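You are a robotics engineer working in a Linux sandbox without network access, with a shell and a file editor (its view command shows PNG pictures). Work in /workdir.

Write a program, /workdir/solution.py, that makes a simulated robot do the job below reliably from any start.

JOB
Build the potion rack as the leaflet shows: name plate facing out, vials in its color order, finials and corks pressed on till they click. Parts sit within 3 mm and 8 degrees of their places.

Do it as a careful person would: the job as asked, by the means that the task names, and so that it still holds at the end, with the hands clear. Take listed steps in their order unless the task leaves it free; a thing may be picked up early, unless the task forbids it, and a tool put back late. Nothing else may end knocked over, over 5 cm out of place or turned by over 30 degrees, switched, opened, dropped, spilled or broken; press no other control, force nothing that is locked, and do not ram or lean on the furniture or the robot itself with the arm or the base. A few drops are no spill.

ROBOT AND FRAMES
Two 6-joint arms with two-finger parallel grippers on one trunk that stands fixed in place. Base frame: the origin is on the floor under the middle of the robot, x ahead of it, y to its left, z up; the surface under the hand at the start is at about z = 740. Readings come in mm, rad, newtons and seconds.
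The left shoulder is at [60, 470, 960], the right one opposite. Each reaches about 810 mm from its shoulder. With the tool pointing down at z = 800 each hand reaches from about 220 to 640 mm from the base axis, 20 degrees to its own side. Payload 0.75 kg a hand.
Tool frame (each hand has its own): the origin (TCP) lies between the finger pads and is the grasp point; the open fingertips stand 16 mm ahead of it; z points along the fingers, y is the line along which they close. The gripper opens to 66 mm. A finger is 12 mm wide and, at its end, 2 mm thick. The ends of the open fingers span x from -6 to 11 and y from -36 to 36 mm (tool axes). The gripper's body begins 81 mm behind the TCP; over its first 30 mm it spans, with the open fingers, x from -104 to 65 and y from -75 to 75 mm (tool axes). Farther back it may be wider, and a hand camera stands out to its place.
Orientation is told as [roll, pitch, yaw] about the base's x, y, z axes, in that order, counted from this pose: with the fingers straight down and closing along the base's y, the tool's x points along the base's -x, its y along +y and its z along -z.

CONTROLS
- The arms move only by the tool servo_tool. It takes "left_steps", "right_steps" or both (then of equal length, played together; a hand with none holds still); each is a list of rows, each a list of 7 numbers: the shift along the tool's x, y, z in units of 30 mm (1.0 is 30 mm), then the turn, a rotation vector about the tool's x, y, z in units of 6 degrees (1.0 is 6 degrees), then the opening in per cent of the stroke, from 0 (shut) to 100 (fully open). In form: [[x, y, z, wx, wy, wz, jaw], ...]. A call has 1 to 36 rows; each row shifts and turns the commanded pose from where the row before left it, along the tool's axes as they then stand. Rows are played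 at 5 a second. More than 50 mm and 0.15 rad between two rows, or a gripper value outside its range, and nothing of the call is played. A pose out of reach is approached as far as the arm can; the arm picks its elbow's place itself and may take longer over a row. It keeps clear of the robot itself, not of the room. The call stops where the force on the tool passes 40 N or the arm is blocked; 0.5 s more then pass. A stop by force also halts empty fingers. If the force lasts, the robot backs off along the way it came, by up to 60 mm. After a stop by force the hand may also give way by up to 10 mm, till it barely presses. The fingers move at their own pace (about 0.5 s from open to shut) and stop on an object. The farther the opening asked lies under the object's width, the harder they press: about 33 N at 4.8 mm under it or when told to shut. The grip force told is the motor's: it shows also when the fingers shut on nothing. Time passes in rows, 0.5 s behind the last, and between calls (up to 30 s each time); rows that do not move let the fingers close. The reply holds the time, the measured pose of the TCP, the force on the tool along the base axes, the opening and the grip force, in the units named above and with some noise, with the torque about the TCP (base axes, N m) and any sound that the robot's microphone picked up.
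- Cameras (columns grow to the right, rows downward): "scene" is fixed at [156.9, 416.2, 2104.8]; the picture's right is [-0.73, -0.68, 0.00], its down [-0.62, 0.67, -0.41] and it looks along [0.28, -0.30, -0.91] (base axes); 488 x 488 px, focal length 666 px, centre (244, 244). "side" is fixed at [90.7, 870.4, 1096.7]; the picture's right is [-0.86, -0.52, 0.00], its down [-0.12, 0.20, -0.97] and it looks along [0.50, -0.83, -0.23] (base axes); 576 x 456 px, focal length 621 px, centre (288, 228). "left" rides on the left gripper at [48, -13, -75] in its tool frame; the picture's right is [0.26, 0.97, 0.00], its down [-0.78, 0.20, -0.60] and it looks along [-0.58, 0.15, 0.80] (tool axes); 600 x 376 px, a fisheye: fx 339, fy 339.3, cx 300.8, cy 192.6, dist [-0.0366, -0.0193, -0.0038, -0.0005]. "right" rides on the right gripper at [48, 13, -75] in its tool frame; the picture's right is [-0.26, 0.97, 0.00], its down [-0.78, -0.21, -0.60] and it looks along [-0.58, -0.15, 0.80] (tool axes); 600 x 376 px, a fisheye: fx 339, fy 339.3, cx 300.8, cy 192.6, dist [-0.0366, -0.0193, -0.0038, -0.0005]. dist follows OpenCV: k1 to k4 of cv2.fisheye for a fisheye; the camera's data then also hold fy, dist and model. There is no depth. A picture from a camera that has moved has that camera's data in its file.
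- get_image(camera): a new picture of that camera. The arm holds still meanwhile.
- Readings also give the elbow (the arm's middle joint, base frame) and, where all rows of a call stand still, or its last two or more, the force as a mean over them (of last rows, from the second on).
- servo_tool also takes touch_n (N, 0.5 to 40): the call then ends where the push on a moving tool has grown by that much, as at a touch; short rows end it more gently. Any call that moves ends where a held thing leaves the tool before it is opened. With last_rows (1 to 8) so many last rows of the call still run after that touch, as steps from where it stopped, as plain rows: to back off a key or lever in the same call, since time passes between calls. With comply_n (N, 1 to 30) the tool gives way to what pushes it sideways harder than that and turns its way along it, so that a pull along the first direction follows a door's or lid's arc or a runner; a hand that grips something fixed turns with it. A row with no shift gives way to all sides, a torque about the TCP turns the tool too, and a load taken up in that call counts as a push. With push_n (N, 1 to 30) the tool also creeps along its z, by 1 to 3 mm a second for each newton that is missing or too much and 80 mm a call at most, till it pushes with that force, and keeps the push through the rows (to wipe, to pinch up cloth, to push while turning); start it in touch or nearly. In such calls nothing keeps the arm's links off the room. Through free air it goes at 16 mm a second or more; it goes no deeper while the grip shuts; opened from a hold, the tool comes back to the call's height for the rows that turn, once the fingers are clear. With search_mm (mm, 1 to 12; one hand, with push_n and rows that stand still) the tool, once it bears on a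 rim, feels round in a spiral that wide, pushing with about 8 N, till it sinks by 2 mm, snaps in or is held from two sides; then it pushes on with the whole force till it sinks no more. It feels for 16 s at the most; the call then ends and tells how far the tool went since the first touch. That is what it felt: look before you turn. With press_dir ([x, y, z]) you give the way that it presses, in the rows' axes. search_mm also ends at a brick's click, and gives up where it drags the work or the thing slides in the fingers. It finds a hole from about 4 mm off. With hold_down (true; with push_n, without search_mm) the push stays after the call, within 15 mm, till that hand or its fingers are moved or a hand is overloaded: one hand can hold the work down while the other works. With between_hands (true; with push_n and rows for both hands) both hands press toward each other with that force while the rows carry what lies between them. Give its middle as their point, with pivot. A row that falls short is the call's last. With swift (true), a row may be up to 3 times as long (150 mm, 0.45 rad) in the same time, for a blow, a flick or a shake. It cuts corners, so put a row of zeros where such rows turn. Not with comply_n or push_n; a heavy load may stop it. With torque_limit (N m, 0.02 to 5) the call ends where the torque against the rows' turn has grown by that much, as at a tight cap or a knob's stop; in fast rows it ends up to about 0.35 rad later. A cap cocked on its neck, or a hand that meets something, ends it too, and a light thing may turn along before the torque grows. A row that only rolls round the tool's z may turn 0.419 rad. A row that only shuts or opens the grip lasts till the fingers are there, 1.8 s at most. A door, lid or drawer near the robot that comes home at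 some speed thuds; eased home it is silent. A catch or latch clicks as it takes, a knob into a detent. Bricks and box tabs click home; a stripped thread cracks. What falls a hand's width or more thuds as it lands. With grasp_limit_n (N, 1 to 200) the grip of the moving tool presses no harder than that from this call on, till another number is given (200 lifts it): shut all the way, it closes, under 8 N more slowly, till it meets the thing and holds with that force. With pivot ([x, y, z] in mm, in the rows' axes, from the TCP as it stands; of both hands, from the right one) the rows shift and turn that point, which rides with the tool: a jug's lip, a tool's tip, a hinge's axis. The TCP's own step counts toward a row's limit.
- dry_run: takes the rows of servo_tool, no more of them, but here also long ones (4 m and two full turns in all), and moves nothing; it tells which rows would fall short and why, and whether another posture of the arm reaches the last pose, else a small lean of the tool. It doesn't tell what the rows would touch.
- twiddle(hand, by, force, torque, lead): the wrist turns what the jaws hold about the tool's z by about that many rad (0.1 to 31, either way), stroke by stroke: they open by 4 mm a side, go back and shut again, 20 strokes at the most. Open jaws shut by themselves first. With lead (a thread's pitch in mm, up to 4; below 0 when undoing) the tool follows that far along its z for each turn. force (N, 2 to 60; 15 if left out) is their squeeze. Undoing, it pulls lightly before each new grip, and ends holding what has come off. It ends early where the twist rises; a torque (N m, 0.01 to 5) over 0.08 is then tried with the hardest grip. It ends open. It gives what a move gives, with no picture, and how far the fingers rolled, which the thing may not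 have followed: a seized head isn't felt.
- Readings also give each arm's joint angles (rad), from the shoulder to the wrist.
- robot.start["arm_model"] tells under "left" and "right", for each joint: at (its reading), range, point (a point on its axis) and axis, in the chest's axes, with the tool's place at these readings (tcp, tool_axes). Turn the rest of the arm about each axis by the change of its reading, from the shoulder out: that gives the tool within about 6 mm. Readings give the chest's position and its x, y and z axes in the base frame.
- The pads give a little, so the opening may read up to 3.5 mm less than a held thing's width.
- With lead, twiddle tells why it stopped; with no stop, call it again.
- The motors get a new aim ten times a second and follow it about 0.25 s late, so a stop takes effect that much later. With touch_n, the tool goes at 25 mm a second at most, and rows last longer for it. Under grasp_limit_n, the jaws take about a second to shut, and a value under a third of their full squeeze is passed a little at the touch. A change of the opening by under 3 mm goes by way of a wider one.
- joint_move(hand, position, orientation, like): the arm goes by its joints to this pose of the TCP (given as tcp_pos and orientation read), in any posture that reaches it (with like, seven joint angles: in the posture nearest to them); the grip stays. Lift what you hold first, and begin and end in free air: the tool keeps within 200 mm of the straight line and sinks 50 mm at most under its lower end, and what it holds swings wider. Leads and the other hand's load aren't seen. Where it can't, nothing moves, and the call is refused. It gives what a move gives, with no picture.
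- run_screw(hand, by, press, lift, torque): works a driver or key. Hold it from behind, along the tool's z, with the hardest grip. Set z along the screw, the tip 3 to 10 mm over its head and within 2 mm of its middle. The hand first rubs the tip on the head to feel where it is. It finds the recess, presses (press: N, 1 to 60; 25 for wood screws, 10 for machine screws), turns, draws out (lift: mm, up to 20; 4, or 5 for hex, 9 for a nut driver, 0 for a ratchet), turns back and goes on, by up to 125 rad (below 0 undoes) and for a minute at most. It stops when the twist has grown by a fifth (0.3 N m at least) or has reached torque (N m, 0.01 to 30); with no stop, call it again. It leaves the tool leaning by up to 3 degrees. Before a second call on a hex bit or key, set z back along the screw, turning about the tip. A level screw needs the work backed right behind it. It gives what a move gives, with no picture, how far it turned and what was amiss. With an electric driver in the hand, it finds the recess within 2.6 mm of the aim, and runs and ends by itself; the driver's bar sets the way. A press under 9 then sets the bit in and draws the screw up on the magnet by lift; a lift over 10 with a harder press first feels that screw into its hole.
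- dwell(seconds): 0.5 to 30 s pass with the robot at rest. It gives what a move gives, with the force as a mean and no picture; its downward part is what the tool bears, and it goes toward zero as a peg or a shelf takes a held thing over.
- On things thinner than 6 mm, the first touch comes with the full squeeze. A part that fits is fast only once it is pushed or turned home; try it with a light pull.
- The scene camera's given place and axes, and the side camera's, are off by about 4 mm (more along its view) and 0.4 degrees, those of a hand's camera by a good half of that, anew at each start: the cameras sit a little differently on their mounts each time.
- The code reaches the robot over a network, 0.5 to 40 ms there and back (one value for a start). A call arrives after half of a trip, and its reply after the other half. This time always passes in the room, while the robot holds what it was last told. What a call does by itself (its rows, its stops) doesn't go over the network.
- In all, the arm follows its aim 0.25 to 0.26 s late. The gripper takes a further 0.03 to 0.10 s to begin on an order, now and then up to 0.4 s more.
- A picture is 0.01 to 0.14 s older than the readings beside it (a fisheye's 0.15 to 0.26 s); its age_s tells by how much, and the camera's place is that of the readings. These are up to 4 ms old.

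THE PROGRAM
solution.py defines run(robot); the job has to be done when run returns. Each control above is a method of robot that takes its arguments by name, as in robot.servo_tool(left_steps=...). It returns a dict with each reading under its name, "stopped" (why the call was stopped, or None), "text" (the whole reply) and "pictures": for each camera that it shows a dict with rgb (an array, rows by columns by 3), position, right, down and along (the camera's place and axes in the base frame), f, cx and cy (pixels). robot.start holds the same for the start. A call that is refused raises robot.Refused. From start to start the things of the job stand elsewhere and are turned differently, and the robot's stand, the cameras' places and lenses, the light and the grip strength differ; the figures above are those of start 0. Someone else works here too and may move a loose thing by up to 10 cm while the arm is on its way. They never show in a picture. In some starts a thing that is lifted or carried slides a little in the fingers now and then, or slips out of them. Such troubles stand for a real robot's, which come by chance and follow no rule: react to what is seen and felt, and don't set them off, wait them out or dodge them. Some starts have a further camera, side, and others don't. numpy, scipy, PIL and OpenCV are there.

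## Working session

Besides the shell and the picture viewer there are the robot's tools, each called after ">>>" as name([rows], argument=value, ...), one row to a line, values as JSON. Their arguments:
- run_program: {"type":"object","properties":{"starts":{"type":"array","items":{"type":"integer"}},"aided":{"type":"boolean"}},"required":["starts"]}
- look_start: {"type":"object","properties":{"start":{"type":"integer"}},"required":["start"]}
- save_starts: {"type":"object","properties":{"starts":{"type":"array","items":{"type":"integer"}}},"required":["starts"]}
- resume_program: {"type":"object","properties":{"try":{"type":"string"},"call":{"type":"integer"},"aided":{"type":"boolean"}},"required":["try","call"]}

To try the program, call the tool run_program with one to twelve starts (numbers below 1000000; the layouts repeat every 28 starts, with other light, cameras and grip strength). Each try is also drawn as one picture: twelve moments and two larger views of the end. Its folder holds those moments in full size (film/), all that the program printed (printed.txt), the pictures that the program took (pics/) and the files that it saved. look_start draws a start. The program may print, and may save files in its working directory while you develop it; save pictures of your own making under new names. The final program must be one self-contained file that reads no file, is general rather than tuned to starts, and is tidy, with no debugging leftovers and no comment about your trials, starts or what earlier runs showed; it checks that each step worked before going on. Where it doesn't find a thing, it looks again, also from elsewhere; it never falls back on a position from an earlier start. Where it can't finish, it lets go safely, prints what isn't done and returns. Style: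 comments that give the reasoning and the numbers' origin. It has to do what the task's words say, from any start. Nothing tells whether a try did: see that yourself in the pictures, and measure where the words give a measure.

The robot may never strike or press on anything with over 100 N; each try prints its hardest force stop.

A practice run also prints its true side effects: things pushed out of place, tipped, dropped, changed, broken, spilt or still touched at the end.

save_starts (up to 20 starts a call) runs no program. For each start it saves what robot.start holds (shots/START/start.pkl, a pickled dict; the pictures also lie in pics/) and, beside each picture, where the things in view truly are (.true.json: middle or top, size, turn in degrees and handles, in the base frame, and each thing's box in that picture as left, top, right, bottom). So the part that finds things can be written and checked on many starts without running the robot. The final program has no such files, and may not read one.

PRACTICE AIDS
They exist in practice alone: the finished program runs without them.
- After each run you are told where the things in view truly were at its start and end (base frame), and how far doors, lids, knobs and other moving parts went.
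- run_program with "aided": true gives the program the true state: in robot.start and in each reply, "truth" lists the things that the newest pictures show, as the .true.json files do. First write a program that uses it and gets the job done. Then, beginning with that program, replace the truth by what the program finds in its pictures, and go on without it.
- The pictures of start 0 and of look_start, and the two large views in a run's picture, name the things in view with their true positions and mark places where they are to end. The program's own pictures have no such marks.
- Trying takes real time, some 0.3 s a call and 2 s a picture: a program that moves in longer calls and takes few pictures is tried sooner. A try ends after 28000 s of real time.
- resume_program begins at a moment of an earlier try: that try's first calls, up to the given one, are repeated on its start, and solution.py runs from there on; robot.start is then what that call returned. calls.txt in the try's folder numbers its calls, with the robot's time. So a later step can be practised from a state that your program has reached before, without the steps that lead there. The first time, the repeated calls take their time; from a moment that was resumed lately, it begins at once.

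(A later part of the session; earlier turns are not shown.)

```bash
cd /workdir && ls -la . src dev tmp && cat src/00_head.py src/10_shapes.py src/20_kit.py
```

```text
.:
total 80
drwxr-xr-x  9 agent agent  4096 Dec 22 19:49 .
drwxr-xr-x 22 root  root   4096 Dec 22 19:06 ..
drwxr-xr-x  2 agent agent  4096 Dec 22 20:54 dev
drwxr-xr-x  2 agent agent  4096 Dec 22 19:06 pics
drwxr-xr-x 11 agent agent  4096 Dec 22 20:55 runs
drwxr-xr-x 30 agent agent  4096 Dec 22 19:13 shots
-rw-r--r--  1 agent agent 39913 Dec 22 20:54 solution.py
drwxr-xr-x  2 agent agent  4096 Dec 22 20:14 src
drwxr-xr-x  3 agent agent  4096 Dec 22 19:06 start0
drwxr-xr-x  2 agent agent  4096 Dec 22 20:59 tmp

dev:
total 56
drwxr-xr-x 2 agent agent 4096 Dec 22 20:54 .
drwxr-xr-x 9 agent agent 4096 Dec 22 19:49 ..
-rw-r--r-- 1 agent agent 1752 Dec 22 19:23 base0.py
-rw-r--r-- 1 agent agent 1679 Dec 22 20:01 e1.py
-rw-r--r-- 1 agent agent 1559 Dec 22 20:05 e2.py
-rw-r--r-- 1 agent agent  982 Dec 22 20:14 e3.py
-rw-r--r-- 1 agent agent 2237 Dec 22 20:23 e4.py
-rw-r--r-- 1 agent agent 1948 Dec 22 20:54 e5.py
-rw-r--r-- 1 agent agent  892 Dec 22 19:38 kin0.py
-rw-r--r-- 1 agent agent 5683 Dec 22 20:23 log.py
-rw-r--r-- 1 agent agent 8879 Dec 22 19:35 track0.py

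src:
total 48
drwxr-xr-x 2 agent agent  4096 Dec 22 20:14 .
drwxr-xr-x 9 agent agent  4096 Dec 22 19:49 ..
-rw-r--r-- 1 agent agent  2480 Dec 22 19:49 00_head.py
-rw-r--r-- 1 agent agent  7890 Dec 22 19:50 10_shapes.py
-rw-r--r-- 1 agent agent  3533 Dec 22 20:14 20_kit.py
-rw-r--r-- 1 agent agent 11774 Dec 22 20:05 30_vision.py
-rw-r--r-- 1 agent agent 12286 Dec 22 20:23 40_arm.py

tmp:
total 311568
drwxr-xr-x 2 agent agent      4096 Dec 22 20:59 .
drwxr-xr-x 9 agent agent      4096 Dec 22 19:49 ..
-rw-r--r-- 1 agent agent   1703247 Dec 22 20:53 a.png
-rw-r--r-- 1 agent agent    634169 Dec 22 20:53 b.png
-rw-r--r-- 1 agent agent 160568279 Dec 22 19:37 ba.pkl
-rw-r--r-- 1 agent agent      1612 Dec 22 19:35 ba.py
-rw-r--r-- 1 agent agent       328 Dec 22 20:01 build.py
-rw-r--r-- 1 agent agent   2390322 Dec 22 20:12 c.png
-rw-r--r-- 1 agent agent      2515 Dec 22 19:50 fing.py
-rw-r--r-- 1 agent agent       876 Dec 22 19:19 geo.py
-rw-r--r-- 1 agent agent      2748 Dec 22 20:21 lib.py
-rw-r--r-- 1 agent agent 153628847 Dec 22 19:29 loc004.pkl
-rw-r--r-- 1 agent agent       653 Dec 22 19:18 mont.py
-rw-r--r-- 1 agent agent      1168 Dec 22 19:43 plot.py
-rw-r--r-- 1 agent agent       562 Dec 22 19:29 t1.py
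-rw-r--r-- 1 agent agent       727 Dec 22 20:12 t10.py
-rw-r--r-- 1 agent agent      1552 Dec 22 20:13 t11.py
-rw-r--r-- 1 agent agent       323 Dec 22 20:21 t12.py
-rw-r--r-- 1 agent agent       708 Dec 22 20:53 t13.py
-rw-r--r-- 1 agent agent       851 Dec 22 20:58 t14.py
-rw-r--r-- 1 agent agent      1074 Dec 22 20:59 t15.py
-rw-r--r-- 1 agent agent       904 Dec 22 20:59 t16.py
-rw-r--r-- 1 agent agent       864 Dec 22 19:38 t2.py
-rw-r--r-- 1 agent agent      2200 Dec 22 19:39 t3.py
-rw-r--r-- 1 agent agent      1063 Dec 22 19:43 t4.py
-rw-r--r-- 1 agent agent      1035 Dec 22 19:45 t5.py
-rw-r--r-- 1 agent agent       720 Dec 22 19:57 t6.py
-rw-r--r-- 1 agent agent       921 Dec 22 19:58 t7.py
-rw-r--r-- 1 agent agent      1133 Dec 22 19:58 t8.py
-rw-r--r-- 1 agent agent       436 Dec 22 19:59 t9.py
-rw-r--r-- 1 agent agent       884 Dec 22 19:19 truth.py
"""Build the potion rack: name plate, posts, rail, finials, vials, corks.

All lengths are mm and all angles rad, unless a name or a comment says degrees.
"World" is the frame of the work board: its origin lies under the middle of the rack base's
row of holes, x points away from the robot, y to its left, and z is the height over the floor.
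"""
import copy
import itertools

import cv2
import numpy as np
from scipy.spatial.transform import Rotation

DEG = np.pi / 180
UP = np.array([0.0, 0.0, 1.0])


# ---------------------------------------------------------------------------------------------
# Poses, as 4 x 4 matrices
# ---------------------------------------------------------------------------------------------

def norm(v):
    return np.linalg.norm(v, axis=-1)


def unit(v):
    v = np.asarray(v, float)
    return v / (norm(v)[..., None] + 1e-12)


def angle_between(a, b):
    return float(np.arccos(np.clip(unit(a) @ unit(b), -1, 1)))


def wrap(a):
    return (a + np.pi) % (2 * np.pi) - np.pi


def rot_y(a):
    c, s = np.cos(a), np.sin(a)
    return np.array([[c, 0, s], [0, 1, 0], [-s, 0, c]])


def rot_z(a):
    c, s = np.cos(a), np.sin(a)
    return np.array([[c, -s, 0], [s, c, 0], [0, 0, 1]])


def rot(vector):
    return cv2.Rodrigues(np.array(vector, float))[0]


def rot_vector(R):
    return Rotation.from_matrix(R).as_rotvec()


def pose(position=(0, 0, 0), R=np.eye(3)):
    T = np.eye(4)
    T[:3, :3], T[:3, 3] = R, position
    return T


def inverse(T):
    return pose(-T[:3, :3].T @ T[:3, 3], T[:3, :3].T)


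def apply(T, points):
    return np.asarray(points, float) @ T[:3, :3].T + T[:3, 3]


def shifted(T, by):
    return pose(T[:3, 3] + by, T[:3, :3])


def motion(step, pivot):
    """The rigid motion that turns by step[3:] about the pivot and then shifts by step[:3]."""
    R = rot(step[3:])
    return pose(pivot + step[:3] - R @ pivot, R)


def difference(A, B):
    """Shift and rotation vector that take pose B to pose A."""
    return np.r_[A[:3, 3] - B[:3, 3], rot_vector(A[:3, :3] @ B[:3, :3].T)]


def turn_onto(a, b):
    """The smallest rotation that takes direction a to direction b."""
    axis = np.cross(a, b)
    return rot(unit(axis if norm(axis) > 1e-9 else np.cross(a, (0.3, 0.9, 0.1))) * angle_between(a, b))


def spread(shift, turn):
    """Covariance of a pose from its standard deviations along and about x, y, z."""
    return np.diag(np.r_[np.broadcast_to(shift, 3), np.broadcast_to(turn, 3)] ** 2 + 1e-10)


# ---------------------------------------------------------------------------------------------
# Shapes. Each can be hit by rays, list its edges and tell a point's distance, in its own frame.
# ---------------------------------------------------------------------------------------------

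class Block:
    """A box, or a wedge where `top` gives other x and y spans for its upper face.

    holes are (x, y, radius, depth) and slots (x span, y span), both in the upper face.
    pitch is the distance between edge samples, or None where the edges are not to be matched.
    """

    def __init__(self, x, y, z, colour, top=None, holes=(), slots=(), pitch=4.0):
        self.colour, self.holes, self.slots, self.z = np.array(colour, float), holes, slots, z
        rings = [np.array([(a[i], b[j], h) for i, j in ((0, 0), (1, 0), (1, 1), (0, 1))], float)
                 for (a, b), h in zip(((x, y), top or (x, y)), z)]
        self.corners = np.vstack(rings)
        low, high = rings
        sides = unit(np.cross(np.roll(low, -1, 0) - low, high - low))
        self.normals = np.vstack([sides, -UP, UP])
        self.levels = np.r_[(sides * low).sum(1), -z[0], z[1]]
        lines = [(low[i], high[i]) for i in range(4)]
        for sx, sy in slots:
            rings.append(np.array([(sx[i], sy[j], z[1]) for i, j in ((0, 0), (1, 0), (1, 1), (0, 1))], float))
        lines += [(ring[i - 1], ring[i]) for ring in rings for i in range(4)]
        curves = [line_samples(a, b, pitch) for a, b in lines if pitch]
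        curves += [circle_samples((hx, hy, z[1]), r, 20 if r > 10 else 14) for hx, hy, r, _ in holes]
        self.samples = np.vstack(curves) if curves else np.zeros((0, 6))

    def edges(self, eye):
        return self.samples

    def hit(self, eye, rays, up):
        slope = rays @ self.normals.T
        t = (self.levels - self.normals @ eye) / np.where(abs(slope) < 1e-9, 1e-9, slope)
        entry = np.where(slope < 0, t, -np.inf)
        face, near = entry.argmax(1), entry.max(1)
        found = (near > 0) & (near < np.where(slope > 0, t, np.inf).min(1))
        light = shade(self.normals @ up)[face]
        at = eye[:2] + np.where(found, near, 0)[:, None] * rays[:, :2]
        drift = rays[:, :2] / np.maximum(-rays[:, 2:], 1e-3)
        for x, y, radius, depth in self.holes:
            inside = (face == 5) & (norm(at - (x, y)) < radius)
            floor = inside & (norm(at + depth * drift - (x, y)) < radius)
            light = np.where(floor, 0.85 if depth < 4 else 0.5, np.where(inside, 0.4, light))
            if depth >= self.z[1] - self.z[0]:
                found &= ~floor
        for x, y in self.slots:
            inside = (face == 5) & (at[:, 0] > x[0]) & (at[:, 0] < x[1]) & (at[:, 1] > y[0]) & (at[:, 1] < y[1])
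            light = np.where(inside, 0.3, light)
        return np.where(found, near, np.inf), light[:, None] * self.colour

    def distance(self, points):
        out = points @ self.normals.T - self.levels
        return norm(np.maximum(out, 0)) + np.minimum(out.max(-1), 0)


class Lathe:
    """A turned solid about z, from its profile of (z, radius) pairs, bottom to top."""

    def __init__(self, profile, colour):
        self.colour = np.array(colour, float)
        self.profile = np.array([(profile[0][0], 0), *profile, (profile[-1][0], 0)], float)
        z, r = self.profile.T
        self.corners = np.array(list(itertools.product((-r.max(), r.max()), (-r.max(), r.max()), (z[0], z[-1]))))
        self.rims = np.vstack([circle_samples((0, 0, h), radius, int(8 + 2 * radius))
                               for h, radius in profile if radius > 1])
        self.z0, self.r0, self.dz, self.dr = z[:-1], r[:-1], np.diff(z), np.diff(r)

    def edges(self, eye):
        """The rims, and on each cone the two lines along which the line of sight grazes it."""
        curves = [self.rims]
        for z, r, dz, dr in zip(self.z0, self.r0, self.dz, self.dr):
            graze = (r + dr / dz * (eye[2] - z)) / (norm(eye[:2]) + 1e-9) if dz > 0 else 1
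            if abs(graze) < 1:
                for a in np.arctan2(eye[1], eye[0]) + np.arccos(graze) * np.array([-1, 1]):
                    out = np.array([np.cos(a), np.sin(a), 0])
                    curves.append(line_samples(out * r + UP * z, out * (r + dr) + UP * (z + dz), 1.5))
        return np.vstack(curves)

    def hit(self, eye, rays, up):
        # Each piece of the profile is taken as a cone: ray and cone meet at the roots of a quadratic.
        dz = np.maximum(self.dz, 1e-3)
        k = self.dr / dz
        radius, growth = self.r0 + k * (eye[2] - self.z0), rays[:, 2:] * k
        a = (rays[:, :2] ** 2).sum(1)[:, None] - growth ** 2
        b = (rays[:, :2] @ eye[:2])[:, None] - radius * growth
        square = b * b - a * (eye[:2] @ eye[:2] - radius ** 2)
        t = (-b - np.sqrt(np.maximum(square, 0))) / np.where(abs(a) < 1e-12, 1e-12, a)
        along = (eye[2] + t * rays[:, 2:] - self.z0) / dz
        t = np.where((square > 0) & (t > 0) & (along >= 0) & (along <= 1), t, np.inf)
        piece, near = t.argmin(1), t.min(1)
        outward = unit(eye[:2] + np.minimum(near, 1e4)[:, None] * rays[:, :2])
        normals = unit(np.c_[outward, -k[piece]])
        return near, shade(normals @ up)[:, None] * self.colour

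    def distance(self, points):
        z, r = points[..., 2:] - self.z0, norm(points[..., :2])[..., None] - self.r0
        along = np.clip((z * self.dz + r * self.dr) / (self.dz ** 2 + self.dr ** 2 + 1e-9), 0, 1)
        gap = np.hypot(z - along * self.dz, r - along * self.dr).min(-1)
        inside = norm(points[..., :2]) < np.interp(points[..., 2], *self.profile.T, left=0, right=0)
        return np.where(inside, -gap, gap)


def shade(upness):
    """The light comes from above: upright faces show a good half of a level face's brightness."""
    return np.clip(0.58 + 0.42 * upness, 0.4, 1)


def line_samples(a, b, pitch):
    """Points along a line, each with its direction."""
    n = max(1, int(norm(b - a) / pitch))
    return np.c_[a + np.outer((np.arange(n) + 0.5) / n, b - a), np.tile(unit(b - a), (n, 1))]


def circle_samples(centre, radius, n):
    a = np.arange(n) * 2 * np.pi / n
    return np.c_[centre + radius * np.c_[np.cos(a), np.sin(a), 0 * a], -np.sin(a), np.cos(a), 0 * a]


class Thing:
    """Shapes at a pose T. `looks` is what the cameras see of it, where that differs (glass)."""

    def __init__(self, kind, shapes, T=np.eye(4), looks=None):
        self.kind, self.shapes, self.T = kind, shapes, T
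        self.looks = shapes if looks is None else looks
        corners = np.vstack([s.corners for s in shapes])
        self.middle = (corners.min(0) + corners.max(0)) / 2
        self.radius = norm(corners - self.middle).max()

    @property
    def centre(self):
        return apply(self.T, self.middle)

    @property
    def axis(self):
        return self.T[:3, 2]

    def at(self, T):
        other = copy.copy(self)
        other.T = T
        return other

    def distance(self, points):
        local = apply(inverse(self.T), points)
        return np.min([s.distance(local) for s in self.shapes], 0)


def trace(things, eye, rays):
    """For each ray: how far it gets, the colour that it meets and the index of that thing."""
    depth, which = np.full(len(rays), np.inf), np.full(len(rays), -1)
    colour = np.tile(np.array(FLOOR, float), (len(rays), 1))
    for index, thing in enumerate(things):
        towards = thing.centre - eye
        near = np.nonzero(norm(towards - (rays @ towards)[:, None] * rays) < thing.radius)[0]
        for shape in thing.looks if len(near) else ():
            t, c = shape.hit(apply(inverse(thing.T), eye), rays[near] @ thing.T[:3, :3], thing.T[2, :3])
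            first = t < depth[near]
            depth[near[first]], colour[near[first]], which[near[first]] = t[first], c[first], index
    return depth, colour, which


# ---------------------------------------------------------------------------------------------
# The kit. Sizes and colours are measured from pictures of it; colours are RGB, lit from above.
# ---------------------------------------------------------------------------------------------

MAT, TABLE, FLOOR = (190, 203, 205), (195, 162, 108), (130, 100, 70)
WALNUT, PINE, BRASS, CORK, BLACK = (150, 100, 68), (215, 172, 118), (190, 135, 25), (185, 130, 82), (45, 45, 45)
POTIONS = dict(red=(200, 45, 45), yellow=(220, 185, 30), green=(50, 160, 70),
               blue=(45, 95, 200), purple=(135, 65, 180))

TABLE_Z, MAT_Z, BASE_Z = 740.0, 751.0, 769.0
TABLE_EDGE = -204.0
SEAT_Y = 43.0 * np.array([2, 1, 0, -1, -2])     # the leaflet's order, red to purple, runs left to right
POST_Y = np.array([122.0, -122.0])
SLOT_X = -40.0


def bar(x, y, top, colour, **cuts):
    return Thing('fixture', [Block(x, y, (MAT_Z, top), colour, **cuts)])


TABLE_TOP = Thing('table', [Block((TABLE_EDGE, 600), (-650, 650), (705, TABLE_Z), TABLE, pitch=None)])
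BOARD = Thing('board', [Block((-153, 163), (-329, 329), (TABLE_Z, MAT_Z - 1), TABLE, pitch=None),
                        Block((-150.3, 160.6), (-326.1, 326.1), (MAT_Z - 1, MAT_Z), MAT)])
BASE = bar((-53, 35), (-140, 140), BASE_Z, WALNUT, slots=[((SLOT_X - 2.9, SLOT_X + 2.9), (-40.5, 40.5))],
           holes=[(0, y, 13.7, 3) for y in SEAT_Y] + [(0, y, 5.2, 10) for y in POST_Y])
HOLDERS = [bar((90.3, 150.3), (105.2, 114.8), 761, PINE), bar((90.3, 150.3), (-64.8, -55.2), 761, PINE),
           bar((78.3, 102.2), (-255, -155), 759, PINE),
           bar((-135, 145), (-305.3, -275.3), 758.7, PINE, holes=[(5 + 60 * i, -290.3, 7.7, 4) for i in range(-2, 3)]),
           bar((-140, 150), (268, 312), 767, PINE, holes=[(5 + 60 * i, 290, 14, 13) for i in range(-2, 3)]),
           bar((-85, 25), (195, 225), 764, PINE, holes=[(x, 210, 5.6, 10) for x in (5, -65)])]
FIXTURES = [TABLE_TOP, BOARD, BASE, *HOLDERS]

RAIL = Thing('rail', [Block((-22, 22), (-140, 140), (0, 8), WALNUT,
                            holes=[(0, y, 13.7, 8) for y in SEAT_Y] + [(0, y, 5.2, 8) for y in POST_Y])],
             pose((120, 25, 761)))
PLATE = Thing('plate', [Block((-2.5, 2.5), (-40, 40), (0, 34), BRASS)], pose((90, -205, 754)))
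POST = Thing('post', [Lathe([(0, 3.6), (1.2, 4.6), (9, 4.6), (9, 9.8), (15.5, 9.8), (17, 7.6), (23, 8.9), (29, 9.6),
                             (34, 8.9), (38, 7.4), (39.5, 9.8), (46, 9.8), (46, 4.6), (64.6, 4.6), (66, 3.4)],
                            (135, 88, 58))])
FINIAL = Thing('finial', [Lathe([(0, 11), (13.5, 12), (21, 10), (27, 6.3), (30.2, 2.6), (31, 0.5)], BRASS)])
STOPPER = Thing('cork', [Lathe([(0, 4.8), (3, 6.3), (10, 6.5), (10, 10.4), (23, 10.5), (24, 9.6)], CORK)])
VIALS = {name: Thing(name, [Lathe([(0, 13), (72, 13), (77, 9.7), (88, 10.3)], MAT)],
                     looks=[Lathe([(2.5, 10.6), (66, 10.6)], colour)])
         for name, colour in POTIONS.items()}


def fingers(opening):
    """The two fingers in the tool's frame: wedges from the knuckles to 16 mm ahead of the TCP."""
    def across(side, inner, outer):
        return sorted((side * (opening / 2 + inner), side * (opening / 2 + outer)))
    shapes = []
    for side in (-1, 1):
        shapes.append(Block((-24.3, 20.3), across(side, 6, 29.3), (-45, 16), BLACK,
                            top=((-1.8, 8.1), across(side, 0, 2.3)), pitch=1.0))
        shapes.append(Block((-29, 31), across(side, 4, 28), (-80, -41), BLACK, pitch=None))
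    return Thing('fingers', shapes)
```

```bash
cd /workdir && cat src/30_vision.py src/40_arm.py
```

```text
# ---------------------------------------------------------------------------------------------
# Pictures, and fitting known shapes to their edges
# ---------------------------------------------------------------------------------------------

class View:
    """A picture with its lens; T is the camera's pose (x right, y down, z along the view)."""

    def __init__(self, picture):
        self.rgb = picture['rgb'].astype(np.float32)
        u, _, vt = np.linalg.svd(np.array([picture['right'], picture['down'], picture['along']], float).T)
        self.T = pose(picture['position'], u @ vt)
        self.focal = np.array([picture['f'], picture.get('fy', picture['f'])])
        self.middle = np.array([picture['cx'], picture['cy']]) - 0.5     # to array indices
        self.size = np.array(self.rgb.shape[1::-1])
        self.angles = np.linspace(0, 1.35, 2000)                         # off the axis, past any corner
        self.radii = np.tan(self.angles)
        if picture.get('model') == 'fisheye':
            self.radii = self.angles * np.polyval([*picture['dist'][::-1], 1], self.angles ** 2)
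        self.own = []       # the hand's own fingers and load, which hide things

    @property
    def eye(self):
        return self.T[:3, 3]

    def moved(self, M):
        other = copy.copy(self)
        other.T, other.own = M @ self.T, [t.at(M @ t.T) for t in self.own]
        return other

    def project(self, points):
        c = apply(inverse(self.T), points)
        r = norm(c[..., :2]) + 1e-9
        scale = np.interp(np.arctan2(r, c[..., 2]), self.angles, self.radii) / r
        return c[..., :2] * scale[..., None] * self.focal + self.middle

    def rays(self, pixels):
        m = (pixels - self.middle) / self.focal
        r = norm(m) + 1e-9
        a = np.interp(r, self.radii, self.angles)
        return np.concatenate([m * (np.sin(a) / r)[..., None], np.cos(a)[..., None]], -1) @ self.T[:3, :3].T

    def inside(self, pixels, border=3):
        return ((pixels > border) & (pixels < self.size - 1 - border)).all(-1)

    def sample(self, pixels, image=None):
        flat = pixels.reshape(len(pixels), -1, 2).astype(np.float32)
        out = cv2.remap(self.rgb if image is None else image, flat, None, cv2.INTER_LINEAR,
                        borderMode=cv2.BORDER_REPLICATE)
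        return out.reshape(*pixels.shape[:-1], -1)

    def balance(self, things):
        """Undo the exposure and the colour cast, by the mat, or by the table if no mat is in view."""
        pixels = np.mgrid[4:self.size[0]:8, 4:self.size[1]:8].reshape(2, -1).T.astype(float)
        expected, seen = trace([*things, *self.own], self.eye, self.rays(pixels))[1], self.sample(pixels)
        warmth = np.log((seen[:, 0] + 1) / (seen[:, 2] + 1))
        for colour, plausible in ((MAT, warmth < 0.25), (TABLE, warmth > 0.3)):
            shown = (norm(expected - colour) < 1) & plausible & (seen[:, 1] > 80)
            if shown.sum() > 25:
                self.rgb = self.rgb * (colour / np.median(seen[shown], 0)).astype(np.float32)
                return


def probe(view, movers, scenery, pivot, reach):
    """Look across each visible edge of the movers for the change of colour that belongs there.

    Returns for each edge point: how it moves (px) with the movers' shift and turn, and how well
    the picture fits (about 1 for a full edge) at every half pixel up to `reach` to both sides.
    """
    samples = []
    for thing in movers:
        for shape in thing.looks:
            s = shape.edges(apply(inverse(thing.T), view.eye))
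            samples.append(np.c_[apply(thing.T, s[:, :3]), s[:, 3:] @ thing.T[:3, :3].T])
    samples = np.vstack(samples)
    samples = samples[view.inside(view.project(samples[:, :3]))]
    things = [*movers, *scenery, *view.own]
    sight = samples[:, :3] - view.eye
    samples = samples[trace(things, view.eye, unit(sight))[0] > norm(sight) - 2]
    points, pixels = samples[:, :3], view.project(samples[:, :3])
    # Samples that crowd into the same two pixels would count the same evidence again.
    first = np.unique(np.rint(pixels / 2) @ (1, 1000), return_index=True)[1]
    points, pixels = points[first], pixels[first]
    along = unit(view.project(points + 0.1 * samples[first, 3:]) - pixels)
    across = np.c_[-along[:, 1], along[:, 0]]
    sides = pixels + np.array([-2.2, -0.3, 0.3, 2.2])[:, None, None] * across
    colours = trace(things, view.eye, view.rays(sides.reshape(-1, 2)))[1].reshape(4, -1, 3)
    step = colours[2] - colours[1]
    # Keep edges that are strong and stand alone: the lens blurs two within 2 px into one.
    keep = (norm(step) > 25) & (np.maximum(norm(colours[0] - colours[1]), norm(colours[2] - colours[3]))
                                < 0.4 * norm(step))
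    points, pixels, along, across, step = (a[keep] for a in (points, pixels, along, across, step))
    offsets = np.arange(-reach - 1, reach + 1.1, 0.5)
    if not keep.any():
        return np.zeros((0, 6)), np.zeros((0, len(offsets) - 4)), np.zeros(0), pixels
    path = pixels[:, None] + offsets[:, None] * across[:, None]
    seen = sum(view.sample(path + side * along[:, None]) for side in (-1.2, 0, 1.2)) / 3
    change = seen[:, 4:] - seen[:, :-4]
    match = np.einsum('ijk,ik->ij', change, unit(step))
    match *= np.clip((match / (norm(change) + 2) - 0.4) * 5, 0, 1) * view.inside(path[:, 2:-2], 1)
    # The blur leaves about half of a step within 2 px; shadows dim both sides alike.
    light = np.clip(seen.mean((1, 2)) / colours[1:3, keep].mean((0, 2)), 0.4, 1)
    match /= (0.5 * np.minimum(norm(step), 110) * light)[:, None]
    gradient = np.stack([((view.project(points + 0.05 * e) - pixels) * across).sum(1) / 0.05 for e in np.eye(3)], 1)
    # Edges show 0.18 px inside their darker side.
    bias = -0.18 * np.sign(step.sum(1))
    return np.c_[gradient, np.cross(points - pivot, gradient)], match, bias, pixels


class Fit:
    """The motion of the movers that best explains the edges in the views.

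    cov is how far they may be off, as shift and turn about the pivot. Afterwards M is the motion,
    share the part of the edge points that were found, and info what the edges tell of the pose.
    """

    def __init__(self, views, movers, scenery, pivot, cov):
        self.views, self.movers, self.scenery, self.pivot = views, movers, scenery, np.asarray(pivot, float)
        self.cov, self.prior = cov, np.linalg.inv(cov)
        self.step, self.info, self.share, self.count = np.zeros(6), np.zeros((6, 6)), 0.0, 0
        slopes = self.look(1)[0]
        if len(slopes) < 6:
            return
        doubt = np.percentile(norm(slopes @ np.linalg.cholesky(cov)), 80)
        reach = 2.5 * doubt
        while reach > 4:
            self.search(int(min(reach, 70)) + 2, reach / (2.5 * doubt))
            reach = min(reach, 70) / 3
        for window in (2.0, 1.2, 1.0):
            self.refine(window)

    @property
    def M(self):
        return motion(self.step, self.pivot)

    def look(self, reach):
        moved = [t.at(self.M @ t.T) for t in self.movers]
        found = [probe(v, moved, self.scenery, self.pivot + self.step[:3], reach) for v in self.views]
        return [np.concatenate(column) for column in zip(*found)]

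    def search(self, reach, scale):
        """A random search that narrows round its best poses, on ever less blurred matches."""
        slopes, match = self.look(reach)[:2]
        if len(slopes) < 6:
            return
        rng = np.random.default_rng(0)
        some = rng.permutation(len(slopes))[:350]
        slopes, match = slopes[some].astype(np.float32), np.minimum(match[some], 0.7).astype(np.float32)
        root = np.linalg.cholesky(self.cov).T * scale
        trials = np.vstack([np.zeros(6), rng.standard_normal((int(60 * reach), 6)) @ root])
        for blur in np.maximum(reach / np.array([5, 8, 13, 20]), 1):
            soft = cv2.GaussianBlur(cv2.dilate(match, np.ones((1, int(blur) | 1), np.uint8)), (0, 1), blur)
            soft[:, [0, -1]] = 0
            index = np.clip(2 * (trials.astype(np.float32) @ slopes.T + reach) + 0.5, 0, soft.shape[1] - 1)
            total = trials + self.step
            score = (soft[np.arange(len(soft)), index.astype(int)].sum(1)
                     - 0.002 * len(soft) * ((total @ self.prior) * total).sum(1))
            best = trials[np.argsort(-score)[:30]]
            noise = rng.standard_normal((600, 30)) @ (best - best.mean(0)) / 9 + rng.standard_normal((600, 6)) @ root / 20
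            trials = np.vstack([best, best[rng.integers(0, 30, 600)] + noise])
        self.step = self.step + trials[0]

    def refine(self, window):
        """Least squares on the nearest strong edge of each point, with strays weighted down."""
        slopes, match, bias, self.pixels = self.look(5)
        if len(slopes) < 6:
            self.share = self.count = 0
            return
        offsets = np.arange(-4.5, 4.6, 0.5)
        left, mid, right = match[:, :-2], match[:, 1:-1], match[:, 2:]
        peaks = np.where((mid >= left) & (mid > right) & (mid > 0.15), np.minimum(mid, 1), 0)
        i, j = np.arange(len(mid)), (peaks * np.exp(-0.5 * (offsets / (1.5 * window)) ** 2)).argmax(1)
        bend = np.minimum(left[i, j] - 2 * mid[i, j] + right[i, j], -1e-6)
        gap = offsets[j] + np.clip(0.25 * (left[i, j] - right[i, j]) / bend, -0.5, 0.5) - bias
        change = np.zeros(6)
        for _ in range(6):
            # Neighbouring points err alike, so each counts as if it were good to 1 px only.
            weight = np.minimum(2 * peaks[i, j], 1) / (1 + ((gap - slopes @ change) / window) ** 2) ** 2
            self.info = slopes.T @ (weight[:, None] * slopes)
            change = np.linalg.solve(self.info + self.prior, slopes.T @ (weight * gap) - self.prior @ self.step)
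        self.step = self.step + change
        self.found = (peaks[i, j] > 0) & (abs(gap - slopes @ change) < 1.2)
        self.count, self.share = int(self.found.sum()), float(self.found.mean())


def find_board(picture):
    """The robot's base frame in the world, from a fixed camera; None if the board isn't seen.

    Seen from straight above, the blue-grey mat with its wooden bars is a pattern that the warm
    table has nowhere else. That is matched at every turn, and then the edges are fitted.
    """
    view, cell = View(picture), 5.0

    def plan(x, y):
        return np.stack([*np.meshgrid(np.arange(*x, cell), np.arange(*y, cell), indexing='ij')], -1)

    places = plan((100, 1000), (-700, 700))
    seen = view.sample(view.project(np.dstack([places, np.full(places.shape[:2], MAT_Z)])))
    cold = np.log((seen[..., 2] + 5) / (seen[..., 0] + 5))
    cold = np.where(seen.mean(-1) > 60, cold, -0.35)         # the dark arms tell nothing
    patch, matches = plan((-250, 251), (-400, 401)), []
    for yaw in np.arange(-30, 31, 3) * DEG:
        points = np.c_[patch.reshape(-1, 2), np.full(patch[..., 0].size, MAT_Z - 0.5)] @ rot_z(yaw)
        mat = BOARD.distance(points) < 0
        for thing in (BASE, RAIL, *HOLDERS):
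            low, high = apply(thing.T, thing.shapes[0].corners[[0, 2]])[:, :2]
            mat &= ~((points[:, :2] > low) & (points[:, :2] < high)).all(1)
        score = cv2.matchTemplate(cold.astype(np.float32), mat.reshape(patch.shape[:2]).astype(np.float32),
                                  cv2.TM_CCOEFF_NORMED)
        i, j = np.unravel_index(score.argmax(), score.shape)
        matches.append((score[i, j], yaw, *(places[i, j] - patch[0, 0])))
    _, yaw, x, y = max(matches)
    base = inverse(pose((x, y, 0), rot_z(yaw)))
    view = view.moved(base)
    view.balance(FIXTURES)
    fit = Fit([view], FIXTURES, [RAIL], (0, 0, MAT_Z), spread((12, 12, 0), (0, 0, 2 * DEG)))
    return inverse(fit.M) @ base if fit.share > 0.3 else None


# ---------------------------------------------------------------------------------------------
# An arm. Its joints: turn about the upright, shoulder, elbow, forearm roll, wrist bend, wrist roll.
# ---------------------------------------------------------------------------------------------

# Link lengths from robot.start['arm_model']; the upper arm is cranked by 60 mm.
UPPER_ARM, CRANK, FOREARM, HAND = np.hypot(300, 60), np.arctan2(60, 300), 300.0, 199.7
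# The joint ranges less a reserve for corrections. They also keep the elbow and the wrist from
# coming straight, where a small move of the tool takes a large move of the joints.
LOWEST = np.array([-2.0, -1.2, 0.38, -2.6, 0.22, -2.9])
HIGHEST = np.array([2.0, 1.19, 2.75, 2.6, 2.05, 2.9])
FINGERS_DOWN = np.diag([-1.0, 1.0, -1.0])
FULL_OPENING = 66.0


def links(q):
    """The elbow, the wrist and the tool's pose, from the shoulder."""
    plane = rot_z(q[0])
    elbow = plane @ rot_y(q[1] + CRANK)[:, 2] * UPPER_ARM
    forearm = plane @ rot_y(q[1] + q[2])
    wrist = elbow + forearm[:, 2] * FOREARM
    R = forearm @ rot_z(q[3]) @ rot_y(q[4]) @ rot_z(q[5])
    return elbow, wrist, pose(wrist + R[:, 2] * HAND, R)


def joints_for(T):
    """The joints that give the tool this pose, or the stretched arm where it is out of reach."""
    wrist = T[:3, 3] - T[:3, 2] * HAND
    turn = np.arctan2(wrist[1], wrist[0])
    bend = np.arccos(np.clip((wrist @ wrist - UPPER_ARM ** 2 - FOREARM ** 2) / (2 * UPPER_ARM * FOREARM), -1, 1))
    lean = (np.arctan2(norm(wrist[:2]), wrist[2])
            - np.arctan2(FOREARM * np.sin(bend), UPPER_ARM + FOREARM * np.cos(bend)))
    M = (rot_z(turn) @ rot_y(lean + bend)).T @ T[:3, :3]
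    return np.array([turn, lean - CRANK, bend + CRANK, np.arctan2(M[1, 2], M[0, 2]),
                     np.arccos(np.clip(M[2, 2], -1, 1)), np.arctan2(M[2, 1], -M[2, 0])])


def in_range(q, slack=0.0):
    return bool(((q > LOWEST - slack) & (q < HIGHEST + slack)).all())


def lead(q, direction):
    """How far the command stands ahead of a joint that has just moved in that direction (+1, -1).

    Measured on slow ramps. Friction and sag grow with the load, so with the reach of the wrist.
    """
    far = (norm(links(q)[1][:2]) - 390) / 170
    forward = np.array([0.1, 0.5 - 0.35 * max(far, -0.3), 0.4 + 0.15 * far, 0.15, 0.15, 0.2])
    backward = np.array([0.1, 0.9 + 0.85 * max(far, -0.7), 0.4 - 0.2 * far, 0.15, 0.15, 0.2])
    return DEG * ((forward - backward) + direction * (forward + backward)) / 2


# A joint at rest breaks free this much beyond its lead, and then jumps by about as much.
STICK = DEG * np.array([0.15, 0.3, 0.3, 0.3, 0.3, 0.3])


def slopes_of(function, x):
    """How the pose that a function gives changes with each of its arguments."""
    here = function(x)
    return np.array([difference(function(x + 1e-5 * e), here) / 1e-5 for e in np.eye(len(x))]).T


class Arm:
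    """Moves one arm, and learns from its camera where its tool truly is.

    The readings are off as if each joint had an offset and the shoulder stood elsewhere. `errors`
    holds these (6 and 3 numbers), the camera's error on its mount (6) and what is left over in
    the present posture (6). A Kalman filter refines them with each picture of the board.
    """
    MOUNT, LEFT_OVER = slice(9, 15), slice(15, 21)
    LEFT_OVER_SPREAD = spread(0.6, 0.2 * DEG)

    def __init__(self, robot, side, base):
        self.robot, self.side, self.base = robot, side, base
        self.sign = 1 if side == 'left' else -1
        self.shoulder = np.add(robot.start['chest position'], robot.start['arm_model'][side]['point'][1])
        self.note(robot.start)
        self.aim, self.jaw, self.load = self.q.copy(), self.opening, None
        self.nominal_mount = inverse(self.read) @ View(robot.start['pictures'][side]).T
        self.errors = np.zeros(21)
        self.doubt = np.diag(np.r_[[2.2 * DEG] * 6, 10, 10, 6, [2.5] * 3, [0.3 * DEG] * 3, [0] * 6] ** 2)
        self.doubt[self.LEFT_OVER, self.LEFT_OVER] = self.LEFT_OVER_SPREAD
        self.looked_from = self.q

    def note(self, reply):
        R = Rotation.from_euler('xyz', reply[self.side + '_orientation']).as_matrix() @ FINGERS_DOWN
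        self.read = pose(reply[self.side + '_tcp_pos'], R)
        self.q = joints_for(shifted(self.read, -self.shoulder))
        self.opening, self.reply = reply[self.side + '_width'], reply

    # Where things truly are

    def tool(self, q=None, errors=None):
        """The tool's true pose in the world at the joint readings q."""
        q, e = self.q if q is None else q, self.errors if errors is None else errors
        return self.base @ shifted(links(q + e[:6])[2], self.shoulder + e[6:9]) @ motion(e[self.LEFT_OVER], 0 * UP)

    def joints(self, T):
        """The joint readings at which the tool truly has the pose T."""
        e = self.errors
        T = inverse(self.base) @ T @ inverse(motion(e[self.LEFT_OVER], 0 * UP))
        return joints_for(shifted(T, -self.shoulder - e[6:9])) - e[:6]

    def mount(self, errors):
        return motion(errors[self.MOUNT], self.nominal_mount[:3, 3]) @ self.nominal_mount

    def learn(self, camera, view, movers, scenery):
        """Fit things of known pose in the view, and correct the errors that `camera` depends on."""
        J = slopes_of(camera, self.errors)
        cov = J @ self.doubt @ J.T
        cov = (cov + cov.T) / 2
        fit = Fit([view], movers, scenery, view.eye, cov)
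        fit.good = fit.share > 0.5 and fit.count > 60
        if fit.good:
            seen, before = inverse(fit.M) @ view.T, self.errors
            for _ in range(3):
                J = slopes_of(camera, self.errors)
                gain = self.doubt @ J.T @ np.linalg.inv(J @ self.doubt @ J.T)
                self.errors = before + gain @ (difference(seen, camera(self.errors)) + J @ (self.errors - before))
            # Half of the information only: the sizes of the things are a little off as well.
            self.doubt = np.linalg.inv(np.linalg.inv(self.doubt) + J.T @ fit.info @ J / 2)
        return fit

    def look(self, scenery):
        """A picture from this hand, set right in the world by the fixtures that it shows."""
        view = View(self.robot.get_image(camera=self.side)['pictures'][self.side])
        q = joints_for(shifted(view.T @ inverse(self.nominal_mount), -self.shoulder))
        keep = np.ones(21)
        keep[self.LEFT_OVER] = np.exp(-0.02 - norm(q - self.looked_from) / 0.4)
        self.errors, self.doubt, self.looked_from = keep * self.errors, np.outer(keep, keep) * self.doubt, q
        self.doubt[self.LEFT_OVER, self.LEFT_OVER] += (1 - keep[-1] ** 2) * self.LEFT_OVER_SPREAD

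        def camera(errors):
            return self.tool(q, errors) @ self.mount(errors)

        def set_right():
            own = [fingers(self.opening)] + ([self.load] if self.load else [])
            view.T, view.own = camera(self.errors), [t.at(self.tool(q) @ t.T) for t in own]

        set_right()
        view.balance([*FIXTURES, *scenery])
        view.fit = self.learn(camera, view, FIXTURES, scenery)
        set_right()
        return view

    def learn_mount(self, view):
        """The fingers in the picture tell how the camera sits on the hand."""
        view = view.moved(self.mount(self.errors) @ inverse(view.T))
        view.own = []
        return self.learn(self.mount, view, [fingers(self.opening)], [])

    # Moving

    def play(self, aims, jaw=None, **options):
        """Send the commanded joints as rows; returns why the arm stopped, or None."""
        self.jaw = self.jaw if jaw is None else jaw
        rows, ends = [], []
        for aim in aims:
            last = ends[-1] if ends else self.aim
            step = difference(links(aim)[2], links(last)[2])
            pieces = int(max(norm(step[:3]) / 42, norm(step[3:]) / 0.13)) + 1      # under the row limits
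            for a, b in itertools.pairwise(np.linspace(last, aim, pieces + 1)):
                step = inverse(links(a)[2]) @ links(b)[2]
                rows.append([*(step[:3, 3] / 30).tolist(), *(rot_vector(step[:3, :3]) / (6 * DEG)).tolist(),
                             float(np.clip(100 * self.jaw / FULL_OPENING, 0, 100))])
                ends.append(b)
        for first in range(0, len(rows), 36):
            self.note(self.robot.servo_tool(**{self.side + '_steps': rows[first:first + 36]}, **options))
            self.aim = ends[first:first + 36][-1]
            if self.reply['stopped']:
                self.aim = self.q.copy()        # a stop puts the command on the reading
                return self.reply['stopped']
        return None

    def follow(self, path, jaw=None, speed=36.0, **options):
        """Go through a path of joint readings, at up to `speed` mm a row, easing in and out."""
        path, start = np.array([self.q, *path]), self.q
        steps = np.array([difference(links(b)[2], links(a)[2]) for a, b in itertools.pairwise(path)])
        turns = np.maximum(norm(steps[:, 3:]), 0.7 * abs(np.diff(path, axis=0)).max(1))
        length = np.r_[0, np.cumsum(np.maximum(norm(steps[:, :3]), 300 * turns) / speed + 1e-9)]
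        count = int(length[-1] + 2.5)
        pace = np.minimum(np.minimum(np.arange(count) + 0.7, np.arange(count)[::-1] + 0.4), 2)
        at = np.cumsum(pace) / pace.sum() * length[-1]
        targets = np.array([np.interp(at, length, column) for column in path.T]).T
        # A joint that is to move gets its lead at once, so that all start together.
        ahead, aims = self.aim - self.q, []
        coming = np.r_[targets[1:], targets[-1:]] - np.r_[[self.q], targets[:-1]]
        for q, change in zip(targets, coming):
            ahead = np.where(abs(change) > 0.05 * DEG, lead(q, np.sign(change)), ahead)
            aims.append(q + ahead)
        stopped = self.play(aims + aims[-1:], jaw, **options)
        if not stopped:
            self.find_aim(self.q - start)
        return stopped

    def find_aim(self, moved):
        """The command can't be read, but in free air it lies within the friction of the reading."""
        ahead = np.clip(self.aim - self.q, lead(self.q, -1) - STICK, lead(self.q, 1) + STICK)
        self.aim = self.q + np.where(abs(moved) > DEG, (ahead + lead(self.q, np.sign(moved))) / 2, ahead)

    def line(self, T, start=None):
        """The joints along the straight way to the pose T."""
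        start = self.tool() if start is None else start
        step = difference(T, start)
        count = int(max(norm(step[:3]) / 8, norm(step[3:]) / 0.05)) + 1
        return [self.joints(motion(step * k / count, start[:3, 3]) @ start) for k in range(1, count + 1)]

    def settle(self, T, point=(0, 0, 0), within=(0.8, 0.8, 1.5, 1.0), slant=UP, tries=6):
        """Trim the pose till a point of the tool is `within` (x, y, z in mm, degrees) of its place.

        Each joint that moves adds a jump of its own, so the fewest and finest joints are used.
        """
        weigh = np.diag(1 / np.r_[within[:3], [within[3] * DEG] * 3])
        weigh[:2, 2] = -slant[:2] / slant[2] / within[:2]
        for _ in range(tries):
            miss = weigh @ difference(T @ pose(point), self.tool() @ pose(point))
            if abs(miss).max() < 1:
                break
            J = weigh @ slopes_of(lambda q: self.tool(q) @ pose(point), self.q)
            best, change = miss @ miss, None
            for used in itertools.islice(itertools.product((0, 1), repeat=6), 1, None):
                step = np.linalg.lstsq(J * used, miss, rcond=1e-6)[0]
                step = np.sign(step) * np.maximum(abs(step), 0.8 * STICK) * used
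                cost = norm(miss - J @ step) ** 2 + norm(norm(J.T) * used * STICK / 2.5) ** 2
                if cost < best:
                    best, change = cost, step
            if change is None:
                break
            # Small steps need the full breakaway lead for a moment.
            aim = np.where(change != 0, self.q + change + lead(self.q, np.sign(change)), self.aim)
            aim = np.where(change * (aim - self.aim) > 0, aim, self.aim + change / 2)
            start = self.q
            if self.play([aim, aim]):
                break
            self.find_aim(self.q - start)
        return difference(T @ pose(point), self.tool() @ pose(point))
```

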